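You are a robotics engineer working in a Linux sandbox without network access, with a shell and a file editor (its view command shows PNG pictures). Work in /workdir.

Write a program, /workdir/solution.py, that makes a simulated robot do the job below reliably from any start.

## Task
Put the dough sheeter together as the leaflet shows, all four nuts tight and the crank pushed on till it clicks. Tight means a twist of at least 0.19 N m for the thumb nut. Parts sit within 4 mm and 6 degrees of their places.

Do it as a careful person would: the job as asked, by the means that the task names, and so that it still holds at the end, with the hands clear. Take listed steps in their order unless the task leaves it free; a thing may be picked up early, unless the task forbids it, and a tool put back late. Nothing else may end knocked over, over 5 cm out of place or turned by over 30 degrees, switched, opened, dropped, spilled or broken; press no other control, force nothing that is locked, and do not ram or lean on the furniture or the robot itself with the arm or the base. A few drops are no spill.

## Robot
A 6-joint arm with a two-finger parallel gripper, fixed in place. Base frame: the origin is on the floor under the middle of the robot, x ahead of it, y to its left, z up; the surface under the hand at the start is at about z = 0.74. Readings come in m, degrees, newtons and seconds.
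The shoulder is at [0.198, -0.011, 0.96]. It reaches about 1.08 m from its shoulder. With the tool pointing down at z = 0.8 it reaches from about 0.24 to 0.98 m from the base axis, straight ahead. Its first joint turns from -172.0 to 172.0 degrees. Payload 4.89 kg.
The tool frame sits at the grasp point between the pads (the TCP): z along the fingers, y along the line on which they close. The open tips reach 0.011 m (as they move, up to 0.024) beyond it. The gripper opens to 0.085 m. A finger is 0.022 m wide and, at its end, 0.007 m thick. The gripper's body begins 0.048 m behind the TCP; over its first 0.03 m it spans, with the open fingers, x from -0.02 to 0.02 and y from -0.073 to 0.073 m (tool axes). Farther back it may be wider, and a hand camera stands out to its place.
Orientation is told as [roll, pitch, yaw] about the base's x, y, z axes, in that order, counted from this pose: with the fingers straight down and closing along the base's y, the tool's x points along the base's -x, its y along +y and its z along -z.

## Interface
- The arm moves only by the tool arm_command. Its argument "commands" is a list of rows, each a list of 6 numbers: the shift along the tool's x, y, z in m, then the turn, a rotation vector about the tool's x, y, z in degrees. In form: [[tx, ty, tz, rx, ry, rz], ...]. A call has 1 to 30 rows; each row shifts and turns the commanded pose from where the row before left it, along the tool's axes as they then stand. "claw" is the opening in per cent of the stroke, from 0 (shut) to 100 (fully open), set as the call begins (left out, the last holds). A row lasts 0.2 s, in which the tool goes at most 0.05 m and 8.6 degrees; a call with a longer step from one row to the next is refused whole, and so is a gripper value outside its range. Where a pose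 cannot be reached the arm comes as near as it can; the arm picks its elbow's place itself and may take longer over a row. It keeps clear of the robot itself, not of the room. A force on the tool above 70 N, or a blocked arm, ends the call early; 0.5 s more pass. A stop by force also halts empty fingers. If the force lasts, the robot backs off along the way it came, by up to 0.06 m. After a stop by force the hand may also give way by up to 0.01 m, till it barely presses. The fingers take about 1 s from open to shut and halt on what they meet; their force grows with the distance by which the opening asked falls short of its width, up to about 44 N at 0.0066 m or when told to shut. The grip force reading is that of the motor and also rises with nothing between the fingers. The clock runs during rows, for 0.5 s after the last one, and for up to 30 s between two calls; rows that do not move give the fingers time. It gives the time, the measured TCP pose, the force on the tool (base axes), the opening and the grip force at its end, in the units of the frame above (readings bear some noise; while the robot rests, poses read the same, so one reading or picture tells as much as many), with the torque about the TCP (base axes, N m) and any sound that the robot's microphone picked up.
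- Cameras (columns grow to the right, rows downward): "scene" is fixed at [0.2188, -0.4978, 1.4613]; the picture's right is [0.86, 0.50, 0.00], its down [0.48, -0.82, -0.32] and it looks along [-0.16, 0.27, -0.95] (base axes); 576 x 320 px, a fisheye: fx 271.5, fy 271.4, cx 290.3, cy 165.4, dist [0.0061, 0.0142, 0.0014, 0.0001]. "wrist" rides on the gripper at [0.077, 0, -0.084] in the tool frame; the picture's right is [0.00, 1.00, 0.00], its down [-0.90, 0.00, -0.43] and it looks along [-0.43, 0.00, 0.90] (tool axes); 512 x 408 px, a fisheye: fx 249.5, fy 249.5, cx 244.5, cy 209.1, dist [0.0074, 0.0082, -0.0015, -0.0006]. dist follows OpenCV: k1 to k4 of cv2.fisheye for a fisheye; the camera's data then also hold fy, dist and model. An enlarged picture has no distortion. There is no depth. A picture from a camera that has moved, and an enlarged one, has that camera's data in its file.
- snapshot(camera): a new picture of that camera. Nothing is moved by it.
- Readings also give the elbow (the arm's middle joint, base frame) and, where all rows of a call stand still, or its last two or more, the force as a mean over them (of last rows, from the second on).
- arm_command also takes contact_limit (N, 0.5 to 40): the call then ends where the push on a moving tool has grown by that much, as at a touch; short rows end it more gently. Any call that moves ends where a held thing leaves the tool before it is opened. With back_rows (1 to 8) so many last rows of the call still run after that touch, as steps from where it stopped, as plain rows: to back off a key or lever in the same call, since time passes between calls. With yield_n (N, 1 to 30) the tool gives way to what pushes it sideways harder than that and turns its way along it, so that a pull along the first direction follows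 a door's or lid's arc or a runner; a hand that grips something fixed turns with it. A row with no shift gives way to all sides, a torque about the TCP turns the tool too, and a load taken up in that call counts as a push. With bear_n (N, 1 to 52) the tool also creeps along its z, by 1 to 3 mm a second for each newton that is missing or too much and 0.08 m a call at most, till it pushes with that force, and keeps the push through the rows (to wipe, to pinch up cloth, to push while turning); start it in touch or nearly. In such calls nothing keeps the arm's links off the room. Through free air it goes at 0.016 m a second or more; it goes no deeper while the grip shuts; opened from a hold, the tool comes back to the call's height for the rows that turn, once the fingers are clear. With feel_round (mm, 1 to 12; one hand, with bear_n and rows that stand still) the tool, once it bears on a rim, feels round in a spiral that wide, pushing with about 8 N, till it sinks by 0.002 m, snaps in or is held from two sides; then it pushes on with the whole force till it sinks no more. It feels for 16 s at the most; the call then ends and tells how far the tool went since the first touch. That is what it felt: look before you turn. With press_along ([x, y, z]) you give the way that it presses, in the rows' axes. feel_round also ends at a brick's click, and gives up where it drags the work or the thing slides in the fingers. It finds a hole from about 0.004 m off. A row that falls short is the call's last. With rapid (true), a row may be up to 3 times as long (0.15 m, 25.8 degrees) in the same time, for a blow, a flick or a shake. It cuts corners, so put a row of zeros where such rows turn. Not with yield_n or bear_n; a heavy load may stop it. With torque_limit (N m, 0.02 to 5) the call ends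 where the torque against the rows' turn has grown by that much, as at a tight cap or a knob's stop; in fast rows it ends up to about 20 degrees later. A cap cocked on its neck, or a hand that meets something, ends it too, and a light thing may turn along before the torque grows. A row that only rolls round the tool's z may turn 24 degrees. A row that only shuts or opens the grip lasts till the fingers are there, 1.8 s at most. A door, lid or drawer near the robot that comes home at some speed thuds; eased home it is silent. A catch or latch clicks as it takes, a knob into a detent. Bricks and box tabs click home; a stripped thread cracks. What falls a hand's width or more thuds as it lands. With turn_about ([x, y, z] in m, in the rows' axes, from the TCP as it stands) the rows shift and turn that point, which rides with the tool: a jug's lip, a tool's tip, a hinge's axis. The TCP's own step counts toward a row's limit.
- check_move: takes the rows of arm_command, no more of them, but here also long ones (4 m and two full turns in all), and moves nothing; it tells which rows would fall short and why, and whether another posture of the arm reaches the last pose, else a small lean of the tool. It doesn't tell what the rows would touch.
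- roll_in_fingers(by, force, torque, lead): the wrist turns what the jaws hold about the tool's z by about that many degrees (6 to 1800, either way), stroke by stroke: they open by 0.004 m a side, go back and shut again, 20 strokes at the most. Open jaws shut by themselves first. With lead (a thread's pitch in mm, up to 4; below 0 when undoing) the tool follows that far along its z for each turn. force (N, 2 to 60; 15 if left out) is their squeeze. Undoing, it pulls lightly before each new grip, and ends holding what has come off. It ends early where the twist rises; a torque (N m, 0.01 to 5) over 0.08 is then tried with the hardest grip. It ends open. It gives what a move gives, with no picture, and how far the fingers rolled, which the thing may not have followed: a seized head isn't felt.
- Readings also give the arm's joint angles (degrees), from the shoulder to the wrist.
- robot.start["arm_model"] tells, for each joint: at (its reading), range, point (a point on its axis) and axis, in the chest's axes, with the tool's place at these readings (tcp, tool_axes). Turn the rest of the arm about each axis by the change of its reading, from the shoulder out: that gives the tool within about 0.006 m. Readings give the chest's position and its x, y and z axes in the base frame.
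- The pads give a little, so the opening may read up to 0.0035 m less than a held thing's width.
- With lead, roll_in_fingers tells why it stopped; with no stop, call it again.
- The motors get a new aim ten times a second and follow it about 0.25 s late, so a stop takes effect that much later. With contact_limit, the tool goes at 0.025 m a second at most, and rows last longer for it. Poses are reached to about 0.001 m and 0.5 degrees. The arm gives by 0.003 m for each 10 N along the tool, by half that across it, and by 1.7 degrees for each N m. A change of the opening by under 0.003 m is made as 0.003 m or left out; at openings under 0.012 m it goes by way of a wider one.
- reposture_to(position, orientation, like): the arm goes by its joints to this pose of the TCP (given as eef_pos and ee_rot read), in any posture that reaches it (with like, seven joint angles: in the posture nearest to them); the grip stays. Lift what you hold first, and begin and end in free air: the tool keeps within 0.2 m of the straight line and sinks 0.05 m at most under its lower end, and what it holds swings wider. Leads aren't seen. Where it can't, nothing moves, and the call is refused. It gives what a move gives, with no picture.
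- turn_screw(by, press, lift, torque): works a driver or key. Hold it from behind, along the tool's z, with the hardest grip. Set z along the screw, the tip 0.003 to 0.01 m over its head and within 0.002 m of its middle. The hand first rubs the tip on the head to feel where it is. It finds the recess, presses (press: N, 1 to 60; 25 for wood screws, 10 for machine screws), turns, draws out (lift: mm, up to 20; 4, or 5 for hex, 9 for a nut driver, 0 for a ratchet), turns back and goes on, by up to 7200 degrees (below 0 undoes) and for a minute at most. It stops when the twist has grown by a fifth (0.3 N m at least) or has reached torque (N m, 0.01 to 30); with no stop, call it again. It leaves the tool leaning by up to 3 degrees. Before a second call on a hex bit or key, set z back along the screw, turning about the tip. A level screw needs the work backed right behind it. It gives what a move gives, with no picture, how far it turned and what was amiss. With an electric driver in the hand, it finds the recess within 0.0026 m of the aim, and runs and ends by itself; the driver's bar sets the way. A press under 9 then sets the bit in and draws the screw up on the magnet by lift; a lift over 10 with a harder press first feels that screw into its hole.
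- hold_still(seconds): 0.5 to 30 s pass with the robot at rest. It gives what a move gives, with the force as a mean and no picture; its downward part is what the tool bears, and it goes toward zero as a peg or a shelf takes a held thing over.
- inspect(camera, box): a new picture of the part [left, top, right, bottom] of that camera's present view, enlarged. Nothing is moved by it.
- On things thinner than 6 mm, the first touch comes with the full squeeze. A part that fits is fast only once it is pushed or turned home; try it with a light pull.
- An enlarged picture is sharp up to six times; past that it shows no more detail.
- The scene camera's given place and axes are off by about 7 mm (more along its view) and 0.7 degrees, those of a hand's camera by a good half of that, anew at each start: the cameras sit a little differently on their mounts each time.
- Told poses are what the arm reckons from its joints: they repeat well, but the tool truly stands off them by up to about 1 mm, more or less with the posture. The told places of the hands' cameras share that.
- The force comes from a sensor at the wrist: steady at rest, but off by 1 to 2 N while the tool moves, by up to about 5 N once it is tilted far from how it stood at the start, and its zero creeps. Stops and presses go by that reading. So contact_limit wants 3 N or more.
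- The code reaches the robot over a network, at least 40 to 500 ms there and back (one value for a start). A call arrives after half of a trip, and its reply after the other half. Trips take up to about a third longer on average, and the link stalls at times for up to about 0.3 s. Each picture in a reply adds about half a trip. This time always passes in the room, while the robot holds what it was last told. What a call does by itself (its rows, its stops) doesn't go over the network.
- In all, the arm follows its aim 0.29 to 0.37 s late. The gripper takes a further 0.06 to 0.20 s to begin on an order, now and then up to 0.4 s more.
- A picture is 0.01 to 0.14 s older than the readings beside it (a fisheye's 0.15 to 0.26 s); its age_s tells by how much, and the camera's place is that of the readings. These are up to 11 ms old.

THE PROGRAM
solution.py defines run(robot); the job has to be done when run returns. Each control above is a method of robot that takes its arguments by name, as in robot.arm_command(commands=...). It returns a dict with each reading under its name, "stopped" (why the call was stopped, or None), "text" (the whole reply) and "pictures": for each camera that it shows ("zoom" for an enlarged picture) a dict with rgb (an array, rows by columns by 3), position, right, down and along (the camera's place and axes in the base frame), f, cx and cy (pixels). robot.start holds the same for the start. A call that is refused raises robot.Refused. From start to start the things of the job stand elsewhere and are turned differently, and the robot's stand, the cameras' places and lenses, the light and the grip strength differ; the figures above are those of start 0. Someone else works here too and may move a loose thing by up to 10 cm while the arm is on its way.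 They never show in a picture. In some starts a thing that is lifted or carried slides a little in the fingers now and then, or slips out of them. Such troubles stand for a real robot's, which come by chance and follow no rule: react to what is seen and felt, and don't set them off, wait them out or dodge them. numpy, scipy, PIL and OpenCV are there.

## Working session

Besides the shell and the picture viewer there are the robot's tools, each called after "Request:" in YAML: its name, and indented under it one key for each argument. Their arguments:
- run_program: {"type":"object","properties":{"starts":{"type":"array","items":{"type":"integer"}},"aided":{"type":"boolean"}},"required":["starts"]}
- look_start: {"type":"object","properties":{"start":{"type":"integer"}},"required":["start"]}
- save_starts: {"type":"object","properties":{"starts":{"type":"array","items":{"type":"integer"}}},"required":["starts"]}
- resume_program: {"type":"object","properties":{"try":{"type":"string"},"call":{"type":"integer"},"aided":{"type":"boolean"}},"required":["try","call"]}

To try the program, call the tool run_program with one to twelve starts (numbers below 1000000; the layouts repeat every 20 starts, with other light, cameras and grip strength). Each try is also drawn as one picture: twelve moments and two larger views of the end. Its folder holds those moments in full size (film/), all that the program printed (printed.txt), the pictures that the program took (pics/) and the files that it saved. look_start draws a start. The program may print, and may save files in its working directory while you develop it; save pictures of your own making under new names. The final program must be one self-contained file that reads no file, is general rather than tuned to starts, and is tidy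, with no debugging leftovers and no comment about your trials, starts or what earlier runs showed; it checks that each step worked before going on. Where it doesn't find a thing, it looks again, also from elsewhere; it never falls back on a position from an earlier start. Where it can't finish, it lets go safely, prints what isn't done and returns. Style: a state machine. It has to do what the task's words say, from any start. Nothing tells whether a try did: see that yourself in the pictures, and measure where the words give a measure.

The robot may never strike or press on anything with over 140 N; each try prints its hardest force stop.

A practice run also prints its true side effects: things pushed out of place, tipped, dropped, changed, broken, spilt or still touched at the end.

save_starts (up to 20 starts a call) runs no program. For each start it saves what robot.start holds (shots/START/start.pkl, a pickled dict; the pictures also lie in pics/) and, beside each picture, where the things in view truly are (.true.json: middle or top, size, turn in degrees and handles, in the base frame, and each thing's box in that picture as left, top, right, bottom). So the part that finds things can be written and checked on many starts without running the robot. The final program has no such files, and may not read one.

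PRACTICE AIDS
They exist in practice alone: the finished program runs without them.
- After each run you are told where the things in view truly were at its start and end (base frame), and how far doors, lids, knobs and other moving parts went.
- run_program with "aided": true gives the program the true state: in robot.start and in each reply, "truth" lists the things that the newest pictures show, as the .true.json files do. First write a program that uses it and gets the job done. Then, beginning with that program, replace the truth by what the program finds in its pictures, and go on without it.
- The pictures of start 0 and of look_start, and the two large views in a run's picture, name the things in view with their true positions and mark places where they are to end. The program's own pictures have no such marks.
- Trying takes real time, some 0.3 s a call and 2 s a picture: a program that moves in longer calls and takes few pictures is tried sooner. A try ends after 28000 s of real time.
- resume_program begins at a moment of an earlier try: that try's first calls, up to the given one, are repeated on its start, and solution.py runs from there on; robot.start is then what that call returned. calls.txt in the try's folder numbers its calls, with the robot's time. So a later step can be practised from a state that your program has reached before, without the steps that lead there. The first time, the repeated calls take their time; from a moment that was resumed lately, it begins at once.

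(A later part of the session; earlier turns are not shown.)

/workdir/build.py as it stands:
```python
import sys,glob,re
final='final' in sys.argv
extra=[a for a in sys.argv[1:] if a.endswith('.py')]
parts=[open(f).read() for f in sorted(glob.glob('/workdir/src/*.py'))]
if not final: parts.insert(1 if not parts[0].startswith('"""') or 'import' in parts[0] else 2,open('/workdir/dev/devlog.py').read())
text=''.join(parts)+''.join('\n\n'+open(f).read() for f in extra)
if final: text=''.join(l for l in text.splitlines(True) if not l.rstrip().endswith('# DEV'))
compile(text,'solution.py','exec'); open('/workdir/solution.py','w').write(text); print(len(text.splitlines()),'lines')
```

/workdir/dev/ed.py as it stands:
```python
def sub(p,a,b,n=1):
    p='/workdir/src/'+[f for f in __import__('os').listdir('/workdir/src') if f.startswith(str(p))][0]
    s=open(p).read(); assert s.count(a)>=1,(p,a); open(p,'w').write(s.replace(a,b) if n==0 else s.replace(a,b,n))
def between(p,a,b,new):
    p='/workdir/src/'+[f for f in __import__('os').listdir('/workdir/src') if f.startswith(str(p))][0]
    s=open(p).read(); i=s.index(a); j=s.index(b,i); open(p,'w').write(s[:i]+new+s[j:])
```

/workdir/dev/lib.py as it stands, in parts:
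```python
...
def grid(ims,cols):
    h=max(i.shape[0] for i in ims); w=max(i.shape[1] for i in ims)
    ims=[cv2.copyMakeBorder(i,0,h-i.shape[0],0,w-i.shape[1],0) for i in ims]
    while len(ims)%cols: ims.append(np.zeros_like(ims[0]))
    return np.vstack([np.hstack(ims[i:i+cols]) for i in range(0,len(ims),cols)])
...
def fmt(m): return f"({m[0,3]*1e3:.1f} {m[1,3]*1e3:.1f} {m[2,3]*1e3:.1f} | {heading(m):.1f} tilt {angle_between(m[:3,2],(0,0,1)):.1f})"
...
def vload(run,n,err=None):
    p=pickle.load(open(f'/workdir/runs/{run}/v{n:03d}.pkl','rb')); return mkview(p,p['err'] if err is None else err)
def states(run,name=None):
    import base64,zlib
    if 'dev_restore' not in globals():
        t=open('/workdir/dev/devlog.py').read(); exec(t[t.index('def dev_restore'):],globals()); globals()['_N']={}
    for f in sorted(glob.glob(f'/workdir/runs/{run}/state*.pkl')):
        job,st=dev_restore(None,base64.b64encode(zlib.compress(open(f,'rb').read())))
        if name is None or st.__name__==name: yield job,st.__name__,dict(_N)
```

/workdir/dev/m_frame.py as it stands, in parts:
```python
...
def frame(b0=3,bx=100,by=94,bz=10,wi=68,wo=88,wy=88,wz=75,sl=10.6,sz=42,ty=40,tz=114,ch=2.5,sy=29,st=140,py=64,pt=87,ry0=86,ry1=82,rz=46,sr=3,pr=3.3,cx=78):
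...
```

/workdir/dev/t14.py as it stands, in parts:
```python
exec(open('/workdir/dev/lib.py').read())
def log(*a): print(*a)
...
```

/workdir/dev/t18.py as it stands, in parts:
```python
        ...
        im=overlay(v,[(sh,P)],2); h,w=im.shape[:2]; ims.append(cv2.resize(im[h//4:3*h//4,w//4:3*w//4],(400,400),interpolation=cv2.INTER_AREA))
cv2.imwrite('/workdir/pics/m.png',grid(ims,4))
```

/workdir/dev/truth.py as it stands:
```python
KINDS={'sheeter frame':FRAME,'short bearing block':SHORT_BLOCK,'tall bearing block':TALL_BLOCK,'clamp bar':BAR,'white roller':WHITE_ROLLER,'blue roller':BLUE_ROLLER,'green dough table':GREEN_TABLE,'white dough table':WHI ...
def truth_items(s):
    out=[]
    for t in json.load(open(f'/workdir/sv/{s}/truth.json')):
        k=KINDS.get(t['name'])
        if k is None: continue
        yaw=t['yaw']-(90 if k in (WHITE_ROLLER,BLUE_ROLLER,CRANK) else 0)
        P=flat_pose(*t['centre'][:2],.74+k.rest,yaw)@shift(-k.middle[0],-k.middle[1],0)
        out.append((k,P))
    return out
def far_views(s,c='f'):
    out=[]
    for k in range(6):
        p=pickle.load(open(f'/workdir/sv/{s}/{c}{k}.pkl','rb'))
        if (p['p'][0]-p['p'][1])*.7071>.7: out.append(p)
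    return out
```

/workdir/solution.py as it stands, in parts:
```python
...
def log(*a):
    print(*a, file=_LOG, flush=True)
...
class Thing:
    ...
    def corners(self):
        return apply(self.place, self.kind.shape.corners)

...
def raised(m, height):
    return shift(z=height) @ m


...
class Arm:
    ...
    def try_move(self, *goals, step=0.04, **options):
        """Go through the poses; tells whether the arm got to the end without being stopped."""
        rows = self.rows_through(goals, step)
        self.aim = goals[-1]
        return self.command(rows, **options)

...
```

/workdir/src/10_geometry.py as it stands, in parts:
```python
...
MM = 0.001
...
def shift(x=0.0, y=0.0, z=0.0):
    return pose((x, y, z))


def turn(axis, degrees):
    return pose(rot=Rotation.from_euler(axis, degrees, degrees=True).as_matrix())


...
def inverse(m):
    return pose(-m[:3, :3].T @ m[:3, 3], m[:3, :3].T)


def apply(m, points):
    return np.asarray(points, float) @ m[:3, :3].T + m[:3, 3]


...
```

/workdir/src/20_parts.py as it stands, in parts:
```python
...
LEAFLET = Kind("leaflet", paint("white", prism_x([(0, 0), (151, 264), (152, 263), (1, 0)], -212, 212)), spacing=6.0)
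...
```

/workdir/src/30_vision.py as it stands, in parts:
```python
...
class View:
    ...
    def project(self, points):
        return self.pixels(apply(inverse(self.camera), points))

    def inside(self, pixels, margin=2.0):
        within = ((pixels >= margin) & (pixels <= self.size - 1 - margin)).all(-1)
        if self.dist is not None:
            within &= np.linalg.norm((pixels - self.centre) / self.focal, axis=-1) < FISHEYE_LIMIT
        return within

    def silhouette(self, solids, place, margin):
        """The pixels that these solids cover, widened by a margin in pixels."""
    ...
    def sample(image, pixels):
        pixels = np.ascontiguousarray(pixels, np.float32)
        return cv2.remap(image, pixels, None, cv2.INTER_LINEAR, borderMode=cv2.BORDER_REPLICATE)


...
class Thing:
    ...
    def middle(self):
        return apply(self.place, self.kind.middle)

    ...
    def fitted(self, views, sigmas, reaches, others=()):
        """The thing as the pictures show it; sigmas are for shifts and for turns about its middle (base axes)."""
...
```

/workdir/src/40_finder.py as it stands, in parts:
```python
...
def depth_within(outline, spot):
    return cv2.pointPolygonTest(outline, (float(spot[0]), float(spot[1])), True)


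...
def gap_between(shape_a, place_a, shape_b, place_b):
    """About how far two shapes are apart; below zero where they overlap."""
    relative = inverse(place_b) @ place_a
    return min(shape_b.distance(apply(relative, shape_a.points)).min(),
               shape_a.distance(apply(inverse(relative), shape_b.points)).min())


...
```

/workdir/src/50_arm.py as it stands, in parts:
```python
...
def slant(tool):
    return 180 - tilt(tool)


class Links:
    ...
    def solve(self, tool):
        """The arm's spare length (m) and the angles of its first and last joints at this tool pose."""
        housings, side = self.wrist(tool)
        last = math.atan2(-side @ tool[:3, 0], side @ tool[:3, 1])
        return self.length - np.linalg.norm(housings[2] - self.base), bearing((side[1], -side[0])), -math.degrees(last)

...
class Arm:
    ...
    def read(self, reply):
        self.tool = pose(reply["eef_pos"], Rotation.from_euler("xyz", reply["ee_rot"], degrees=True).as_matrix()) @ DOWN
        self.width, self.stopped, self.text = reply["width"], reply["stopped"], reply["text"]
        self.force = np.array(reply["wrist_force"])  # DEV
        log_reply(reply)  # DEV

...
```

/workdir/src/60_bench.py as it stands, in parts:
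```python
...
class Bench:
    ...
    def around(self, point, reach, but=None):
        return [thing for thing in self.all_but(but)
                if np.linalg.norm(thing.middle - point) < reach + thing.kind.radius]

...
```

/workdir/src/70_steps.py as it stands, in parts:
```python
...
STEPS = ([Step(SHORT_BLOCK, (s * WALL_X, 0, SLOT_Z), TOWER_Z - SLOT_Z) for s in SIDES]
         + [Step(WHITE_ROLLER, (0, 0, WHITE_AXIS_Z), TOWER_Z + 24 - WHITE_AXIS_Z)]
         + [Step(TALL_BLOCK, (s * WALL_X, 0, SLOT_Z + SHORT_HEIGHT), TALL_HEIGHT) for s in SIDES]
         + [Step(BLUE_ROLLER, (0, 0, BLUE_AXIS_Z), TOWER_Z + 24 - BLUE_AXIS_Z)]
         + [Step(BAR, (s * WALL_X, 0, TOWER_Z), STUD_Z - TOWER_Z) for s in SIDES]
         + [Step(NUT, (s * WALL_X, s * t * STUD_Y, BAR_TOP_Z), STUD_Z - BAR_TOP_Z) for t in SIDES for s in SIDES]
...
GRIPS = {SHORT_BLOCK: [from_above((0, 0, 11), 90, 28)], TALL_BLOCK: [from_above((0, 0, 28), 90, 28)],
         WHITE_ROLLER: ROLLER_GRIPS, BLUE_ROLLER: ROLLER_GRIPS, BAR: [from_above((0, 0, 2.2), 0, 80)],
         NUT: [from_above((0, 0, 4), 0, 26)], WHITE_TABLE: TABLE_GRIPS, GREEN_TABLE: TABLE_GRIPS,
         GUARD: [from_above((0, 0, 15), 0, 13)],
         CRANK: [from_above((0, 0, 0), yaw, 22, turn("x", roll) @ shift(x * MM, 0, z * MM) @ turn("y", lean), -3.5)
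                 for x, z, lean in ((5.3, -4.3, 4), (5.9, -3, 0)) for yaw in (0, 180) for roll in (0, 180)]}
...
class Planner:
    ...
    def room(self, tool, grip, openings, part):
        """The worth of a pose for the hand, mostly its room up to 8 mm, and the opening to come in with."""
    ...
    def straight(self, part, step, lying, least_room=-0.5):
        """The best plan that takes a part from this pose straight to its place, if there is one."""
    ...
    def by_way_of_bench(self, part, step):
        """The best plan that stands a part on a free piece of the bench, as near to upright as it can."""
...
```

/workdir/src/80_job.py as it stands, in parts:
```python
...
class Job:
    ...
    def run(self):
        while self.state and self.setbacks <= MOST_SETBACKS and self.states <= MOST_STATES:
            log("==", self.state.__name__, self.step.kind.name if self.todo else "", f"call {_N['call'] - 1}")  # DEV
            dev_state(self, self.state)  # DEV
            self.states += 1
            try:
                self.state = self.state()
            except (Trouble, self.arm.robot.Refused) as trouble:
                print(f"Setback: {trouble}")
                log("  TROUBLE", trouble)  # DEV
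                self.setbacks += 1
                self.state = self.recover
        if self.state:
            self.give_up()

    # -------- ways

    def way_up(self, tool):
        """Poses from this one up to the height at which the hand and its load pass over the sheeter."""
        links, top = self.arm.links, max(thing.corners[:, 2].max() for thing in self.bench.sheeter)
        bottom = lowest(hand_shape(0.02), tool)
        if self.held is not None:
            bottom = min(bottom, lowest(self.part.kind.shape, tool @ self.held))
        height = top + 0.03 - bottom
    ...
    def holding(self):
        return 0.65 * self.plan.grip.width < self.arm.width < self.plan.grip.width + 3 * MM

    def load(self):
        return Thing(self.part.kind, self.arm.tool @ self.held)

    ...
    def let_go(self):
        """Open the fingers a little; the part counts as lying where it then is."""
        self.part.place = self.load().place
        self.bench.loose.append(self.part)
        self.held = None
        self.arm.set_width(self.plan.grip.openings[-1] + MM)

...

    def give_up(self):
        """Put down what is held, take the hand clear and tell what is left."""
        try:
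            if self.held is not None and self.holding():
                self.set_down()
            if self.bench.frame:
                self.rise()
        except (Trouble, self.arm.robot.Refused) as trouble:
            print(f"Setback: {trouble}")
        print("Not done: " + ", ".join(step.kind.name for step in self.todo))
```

```bash
cd /workdir && ls pics | head -40 | tr '\n' ' '; cat > dev/t21.py <<'EOF'
exec(open('/workdir/dev/lib.py').read())
ims=[];seen=set()
for run in sorted(glob.glob('/workdir/runs/02[489]_*'))[::-1]:
    run=run.split('/')[-1]; n=int(run.split('start')[1])%20
    if n in seen: continue
    seen.add(n)
    job,_,N=list(itertools.islice(states(run),2))[1]; b=job.bench
    L=[f for f in b.fixtures if f.kind is LEAFLET][0]
    u,v=np.meshgrid(np.linspace(212,-212,424)*MM,np.linspace(1,0,304))
    P=apply(L.place,np.dstack([-u,v*151*MM,v*264*MM]))
    best=None
    for i in range(N['pic']):
        V=vload(run,i,b.arm.mount_error); px=V.project(P); ok=V.inside(px)&~V.sample(V.silhouette(V.occluders[0][0].solids,V.tool,2).astype(np.uint8),px).astype(bool)
        area=np.linalg.norm(px[0,0]-px[-1,0])*np.linalg.norm(px[150,0]-px[150,-1])*ok.mean()**6*(V.dist is not None)
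        if best is None or area>best[0]: best=(area,V.sample(V.rgb,px))
    im=cv2.resize(best[1][...,::-1],(320,230),interpolation=cv2.INTER_AREA); cv2.putText(im,str(n),(2,14),0,.5,(0,0,255),1); ims.append(im)
print(sorted(seen)); cv2.imwrite('/workdir/pics/m.png',grid(ims,5))
EOF
python3 dev/t21.py
```

```text
leaf0.png leaf1.png leaf2.png m.png m2.png m3.png sc.png wr0.png wr1.png [0, 1, 2, 3, 4, 5, 6, 7, 8, 9, 10, 11, 12, 13, 14, 15, 16, 17, 18, 19]
```

View /workdir/pics/m.png

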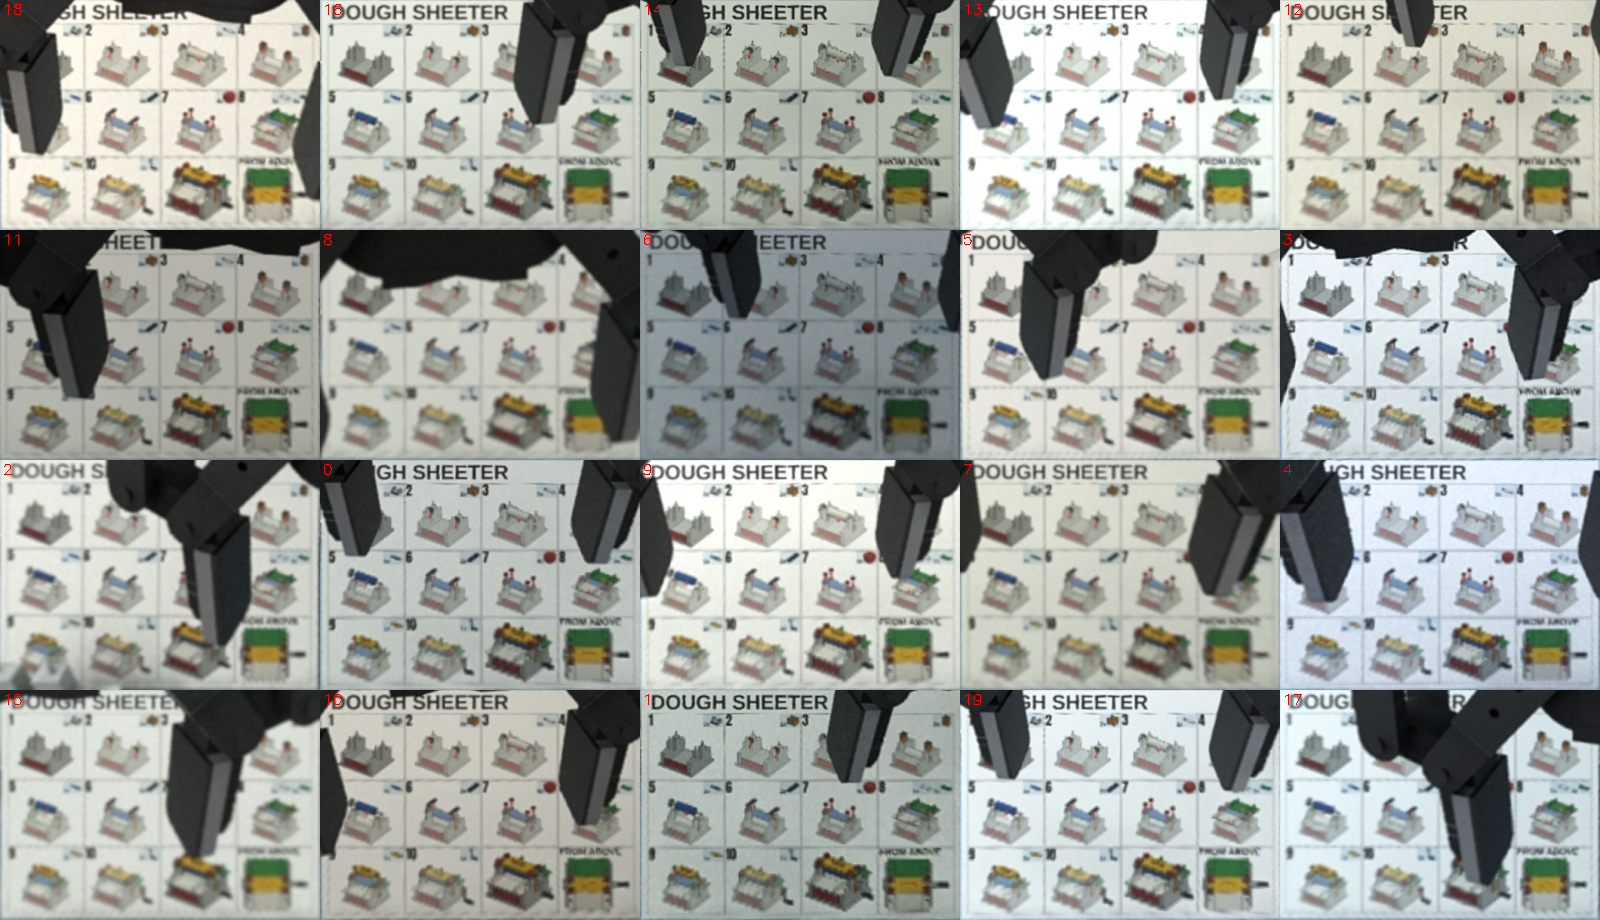

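```bash
cd /workdir && cat dev/t5.py; ls sv | head -30 | tr '\n' ' '
```

```text
exec(open('/workdir/dev/lib.py').read()); exec(open('/workdir/dev/truth.py').read())
from multiprocessing import Pool
import types
def mkbench(s):
    st=pickle.load(open(f'/workdir/shots/{s}/start.pkl','rb'))
    arm=types.SimpleNamespace(links=Links(st))
    b=Bench(arm); items=truth_items(s)
    b.frame=[Thing(k,P) for k,P in items if k is FRAME][0]
    V=[load(f'/workdir/sv/{s}/f{k}.pkl') for k in range(6)]; b.colour=bench_colour(V)
    b.take_stock(V)
    return b
def one(s):
    b=mkbench(s); pl=Planner(b); out=f'{s}: '; t0=time.time()
    for step in STEPS:
        goal=b.frame.place@step.goal
        if not [t for t in b.loose if t.kind is step.kind]: out+="- "; b.fitted.append((step.kind,step.goal)); continue
        part=min([t for t in b.loose if t.kind is step.kind],key=lambda t:np.linalg.norm(t.middle-goal[:3,3]))
        L=[]
        globals()['log']=lambda *a:L.append(a)
        p=pl.straight(part,step,part.place)
        if p is None:
            t1=time.time(); p=pl.by_way_of_bench(part,step)
            out+=f'[{step.kind.name} {fmt(part.place)} {[a for a in L if "turn" in a[0]]} {p and fmt(p.lay)} {time.time()-t1:.0f}s] '
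        else:
            g=max(min(a[1],a[3]) for a in L)
            out+=f'{g:.0f} '
        b.loose.remove(part); b.fitted.append((step.kind,step.goal))
    return out+f'{time.time()-t0:.0f}s'
if __name__=='__main__':
    cv2.setNumThreads(1)
    for o in Pool(2).map(one,[int(a) for a in sys.argv[1:]] or range(20)): print(o)
0 1 10 11 12 13 14 15 16 17 18 19 2 3 4 5 6 7 8 9 
```

```bash
cd /workdir && cat > dev/t22.py <<'EOF'
exec(open('/workdir/dev/lib.py').read())
from multiprocessing import Pool
RUNS={}
for r in sorted(glob.glob('/workdir/runs/02[489]_*')): RUNS[int(r.split('start')[1])%20]=r.split('/')[-1]
def one(seed):
    rnd=np.random.default_rng(seed); job,_,N=list(itertools.islice(states(RUNS[seed%20]),2))[1]; b,pl=job.bench,job.planner
    job.arm.can_move=lambda *g: pl.links.solve(g[-1])[1]>-108
    def jiggle(t,r,gap):
        old=t.place
        for _ in range(60):
            m=shift(*t.middle); t.place=shift(*rnd.uniform(-r,r,2))@m@turn('z',rnd.uniform(0,360))@inverse(m)@old
            if depth_within(b.outline,t.middle)>t.kind.radius*0.8 and np.linalg.norm(t.middle[:2])<0.94 and all(gap_between(*t.body,*o.body)>gap for o in b.around(t.middle,t.kind.radius+gap,t)): return
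            t.place=old
    jiggle(b.frame,0.03,0.02)
    for t in b.loose:
        if t.kind.spin!='x': jiggle(t,0.05,0.022)
    out=f'{seed} frame {fmt(b.frame.place)}:'
    for step in STEPS:
        goal=b.frame.place@step.goal; c=[t for t in b.loose if t.kind is step.kind]
        if c:
            part=min(c,key=lambda t:np.linalg.norm(t.middle-goal[:3,3]))
            if pl.straight(part,step,part.place) is None:
                puts=max(pl.room(goal@like@g.tool,g,g.openings[-1:],part)[0] for g in GRIPS[step.kind] for like in step.turns if slant(goal@like@g.tool)<10)
                p=pl.by_way_of_bench(part,step) if puts>-0.5 else None
                out+=f' [{step.kind.name}: '+('via bench' if p else f'FAIL put {puts>-0.5} {fmt(part.place)}')+']'
            b.loose.remove(part)
        b.fitted.append((step.kind,step.goal))
    return out
if __name__=='__main__':
    cv2.setNumThreads(1)
    for o in Pool(2).imap(one,range(int(sys.argv[1]),int(sys.argv[2]))): print(o,flush=True)
EOF
OMP_NUM_THREADS=1 OPENBLAS_NUM_THREADS=1 timeout 570 python3 dev/t22.py 0 60 > /tmp/t22.txt 2>&1; wc -l /tmp/t22.txt; grep "\[" /tmp/t22.txt | cut -c1-260
```

```text
60 /tmp/t22.txt
0 frame (460.2 -415.3 739.6 | -134.1 tilt 0.0): [thumb nut: via bench]
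1 frame (461.0 -443.2 740.1 | 67.5 tilt 0.0): [thumb nut: via bench]
3 frame (537.5 -407.3 739.5 | 41.3 tilt 0.0): [clamp bar: via bench]
7 frame (448.3 -476.9 739.4 | -129.7 tilt 0.0): [crank: via bench]
8 frame (623.4 -459.3 739.2 | -43.6 tilt 0.0): [tall block: via bench]
10 frame (546.2 -417.5 740.0 | 163.2 tilt 0.0): [short block: via bench]
13 frame (464.1 -388.2 738.0 | -140.0 tilt 0.0): [crank: via bench]
15 frame (620.8 -411.5 739.9 | 139.1 tilt 0.0): [short block: via bench]
17 frame (559.6 -486.2 739.8 | 71.0 tilt 0.0): [crank: via bench]
21 frame (470.9 -455.2 740.1 | 177.1 tilt 0.0): [thumb nut: via bench]
22 frame (612.0 -572.6 739.5 | -46.2 tilt 0.0): [crank: via bench]
26 frame (415.8 -464.3 739.5 | -108.1 tilt 0.0): [clamp bar: via bench]
29 frame (452.6 -475.2 739.9 | -119.5 tilt 0.0): [clamp bar: via bench]
30 frame (508.4 -423.3 740.0 | 8.5 tilt 0.0): [crank: via bench]
33 frame (453.8 -388.0 738.0 | -64.7 tilt 0.0): [tall block: via bench]
34 frame (384.5 -443.1 739.2 | 142.1 tilt 0.0): [crank: via bench]
35 frame (650.1 -427.4 739.9 | -43.9 tilt 0.0): [short block: via bench] [crank: via bench]
36 frame (558.6 -393.6 739.0 | 39.4 tilt 0.0): [green dough table: via bench]
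38 frame (477.7 -537.4 738.9 | 157.9 tilt 0.0): [crank: via bench]
52 frame (360.6 -459.2 739.3 | -141.5 tilt 0.0): [finger guard: via bench]
53 frame (445.5 -395.1 738.0 | 41.4 tilt 0.0): [tall block: via bench]
```

```bash
cd /workdir && cat > /tmp/e11.py <<'EOF'
exec(open('/workdir/dev/ed.py').read())
s=open('/workdir/src/80_job.py').read(); i=s.index('    def give_up(self):')
open('/workdir/src/80_job.py','w').write(s[:i]+'''    def lower_and_let_go(self):
        """Lower the part where it is, till it touches something."""
        height = self.load().corners[:, 2].min() - self.bench.z
        self.arm.try_move(raised(self.arm.aim, -height), step=0.005, contact_limit=4)
        self.let_go()

    def give_up(self):
        """Put down what is held, take the hand clear and tell what is left."""
        for put_down in (self.set_down, self.lower_and_let_go):
            if self.held is not None and self.holding():
                self.attempt(put_down)
        if self.bench.frame:
            self.attempt(self.rise)
        print("Not done: " + (", ".join(step.kind.name for step in self.todo) or "the last check"))
''')
between(80,'            try:\n                self.state = self.state()','    # -------- ways','''            self.state = self.attempt(self.state)
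        if self.state:
            self.give_up()

    def attempt(self, state):
        """Run a state and give the next one. A picture that makes no sense can end it with a ValueError."""
        try:
            return state()
        except (Trouble, ValueError, self.arm.robot.Refused) as trouble:
            print(f"Setback: {trouble}")
            log("  TROUBLE", trouble)  # DEV
            self.setbacks += 1
            return self.recover

''')
EOF
python3 /tmp/e11.py; python3 build.py final; awk 'length>120{print FILENAME":"FNR}' solution.py; python3 dev/undefined.py | grep -v "unused local"; grep -n "DEV\|log(\|open(\|pickle\|truth\|fmt" solution.py; grep -n "#" solution.py | grep -v "# ----" ; sed -n '/^class Job/,/# -------- ways/p' solution.py; cp solution.py old/final_030.py
```

```text
1984 lines
unused globals {'run'}
unknown attrs {'astype'}
unused attrs {'misfits', 'worth', 'share', 'fit', 'moved'}
375:        self.tone = np.log(cv2.GaussianBlur(self.rgb.astype(np.float32), (0, 0), 0.8) + 25)
577:    return np.log(cv2.GaussianBlur(view.rgb.astype(np.float32), (0, 0), 0.8) + 10)
583:    pixels = pixels[pixels.min(1) > np.log(60)]
844:            return -np.log(weights).mean(1), shifts
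185:#
186:# In the frame's axes x runs along the rollers toward the crank, y away from the red front panel, z up.
187:# Every part has the same axes as the frame once it is in its place.
549:    # One picture tells a small part's distance poorly; along the line of sight, take the likeliest slide.
904:FREE_SWING = -104.0  # with the first joint beyond this angle the forearm can meet the robot's own body
class Job:
    """A state machine: each state is a method that returns the next state."""

    def __init__(self, robot):
        self.arm = Arm(robot)
        self.bench = Bench(self.arm)
        self.planner = Planner(self.bench)
        self.todo = list(STEPS)
        self.unchecked = [step for step in STEPS if step.kind in (WHITE_TABLE, GREEN_TABLE, GUARD)]
        self.part = self.plan = self.held = self.taken_at = None
        self.fastened = False
        self.setbacks = self.misses = self.states = 0
        self.state = self.get_bearings

    @property
    def step(self):
        return self.todo[0]

    def run(self):
        while self.state and self.setbacks <= MOST_SETBACKS and self.states <= MOST_STATES:
            self.states += 1
            self.state = self.attempt(self.state)
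        if self.state:
            self.give_up()

    def attempt(self, state):
        """Run a state and give the next one. A picture that makes no sense can end it with a ValueError."""
        try:
            return state()
        except (Trouble, ValueError, self.arm.robot.Refused) as trouble:
            print(f"Setback: {trouble}")
            self.setbacks += 1
            return self.recover

    # -------- ways
```

```bash
cd /workdir && cmp solution.py old/final_030.py && wc -l solution.py && python3 -c "import ast;ast.parse(open('solution.py').read())" && ls runs | tail -15
```

```text
1984 solution.py
028_start4
028_start7
028_start9
029_start40
029_start42
029_start43
029_start45
029_start46
029_start48
029_start51
029_start52
029_start53
029_start54
029_start56
029_start58
```

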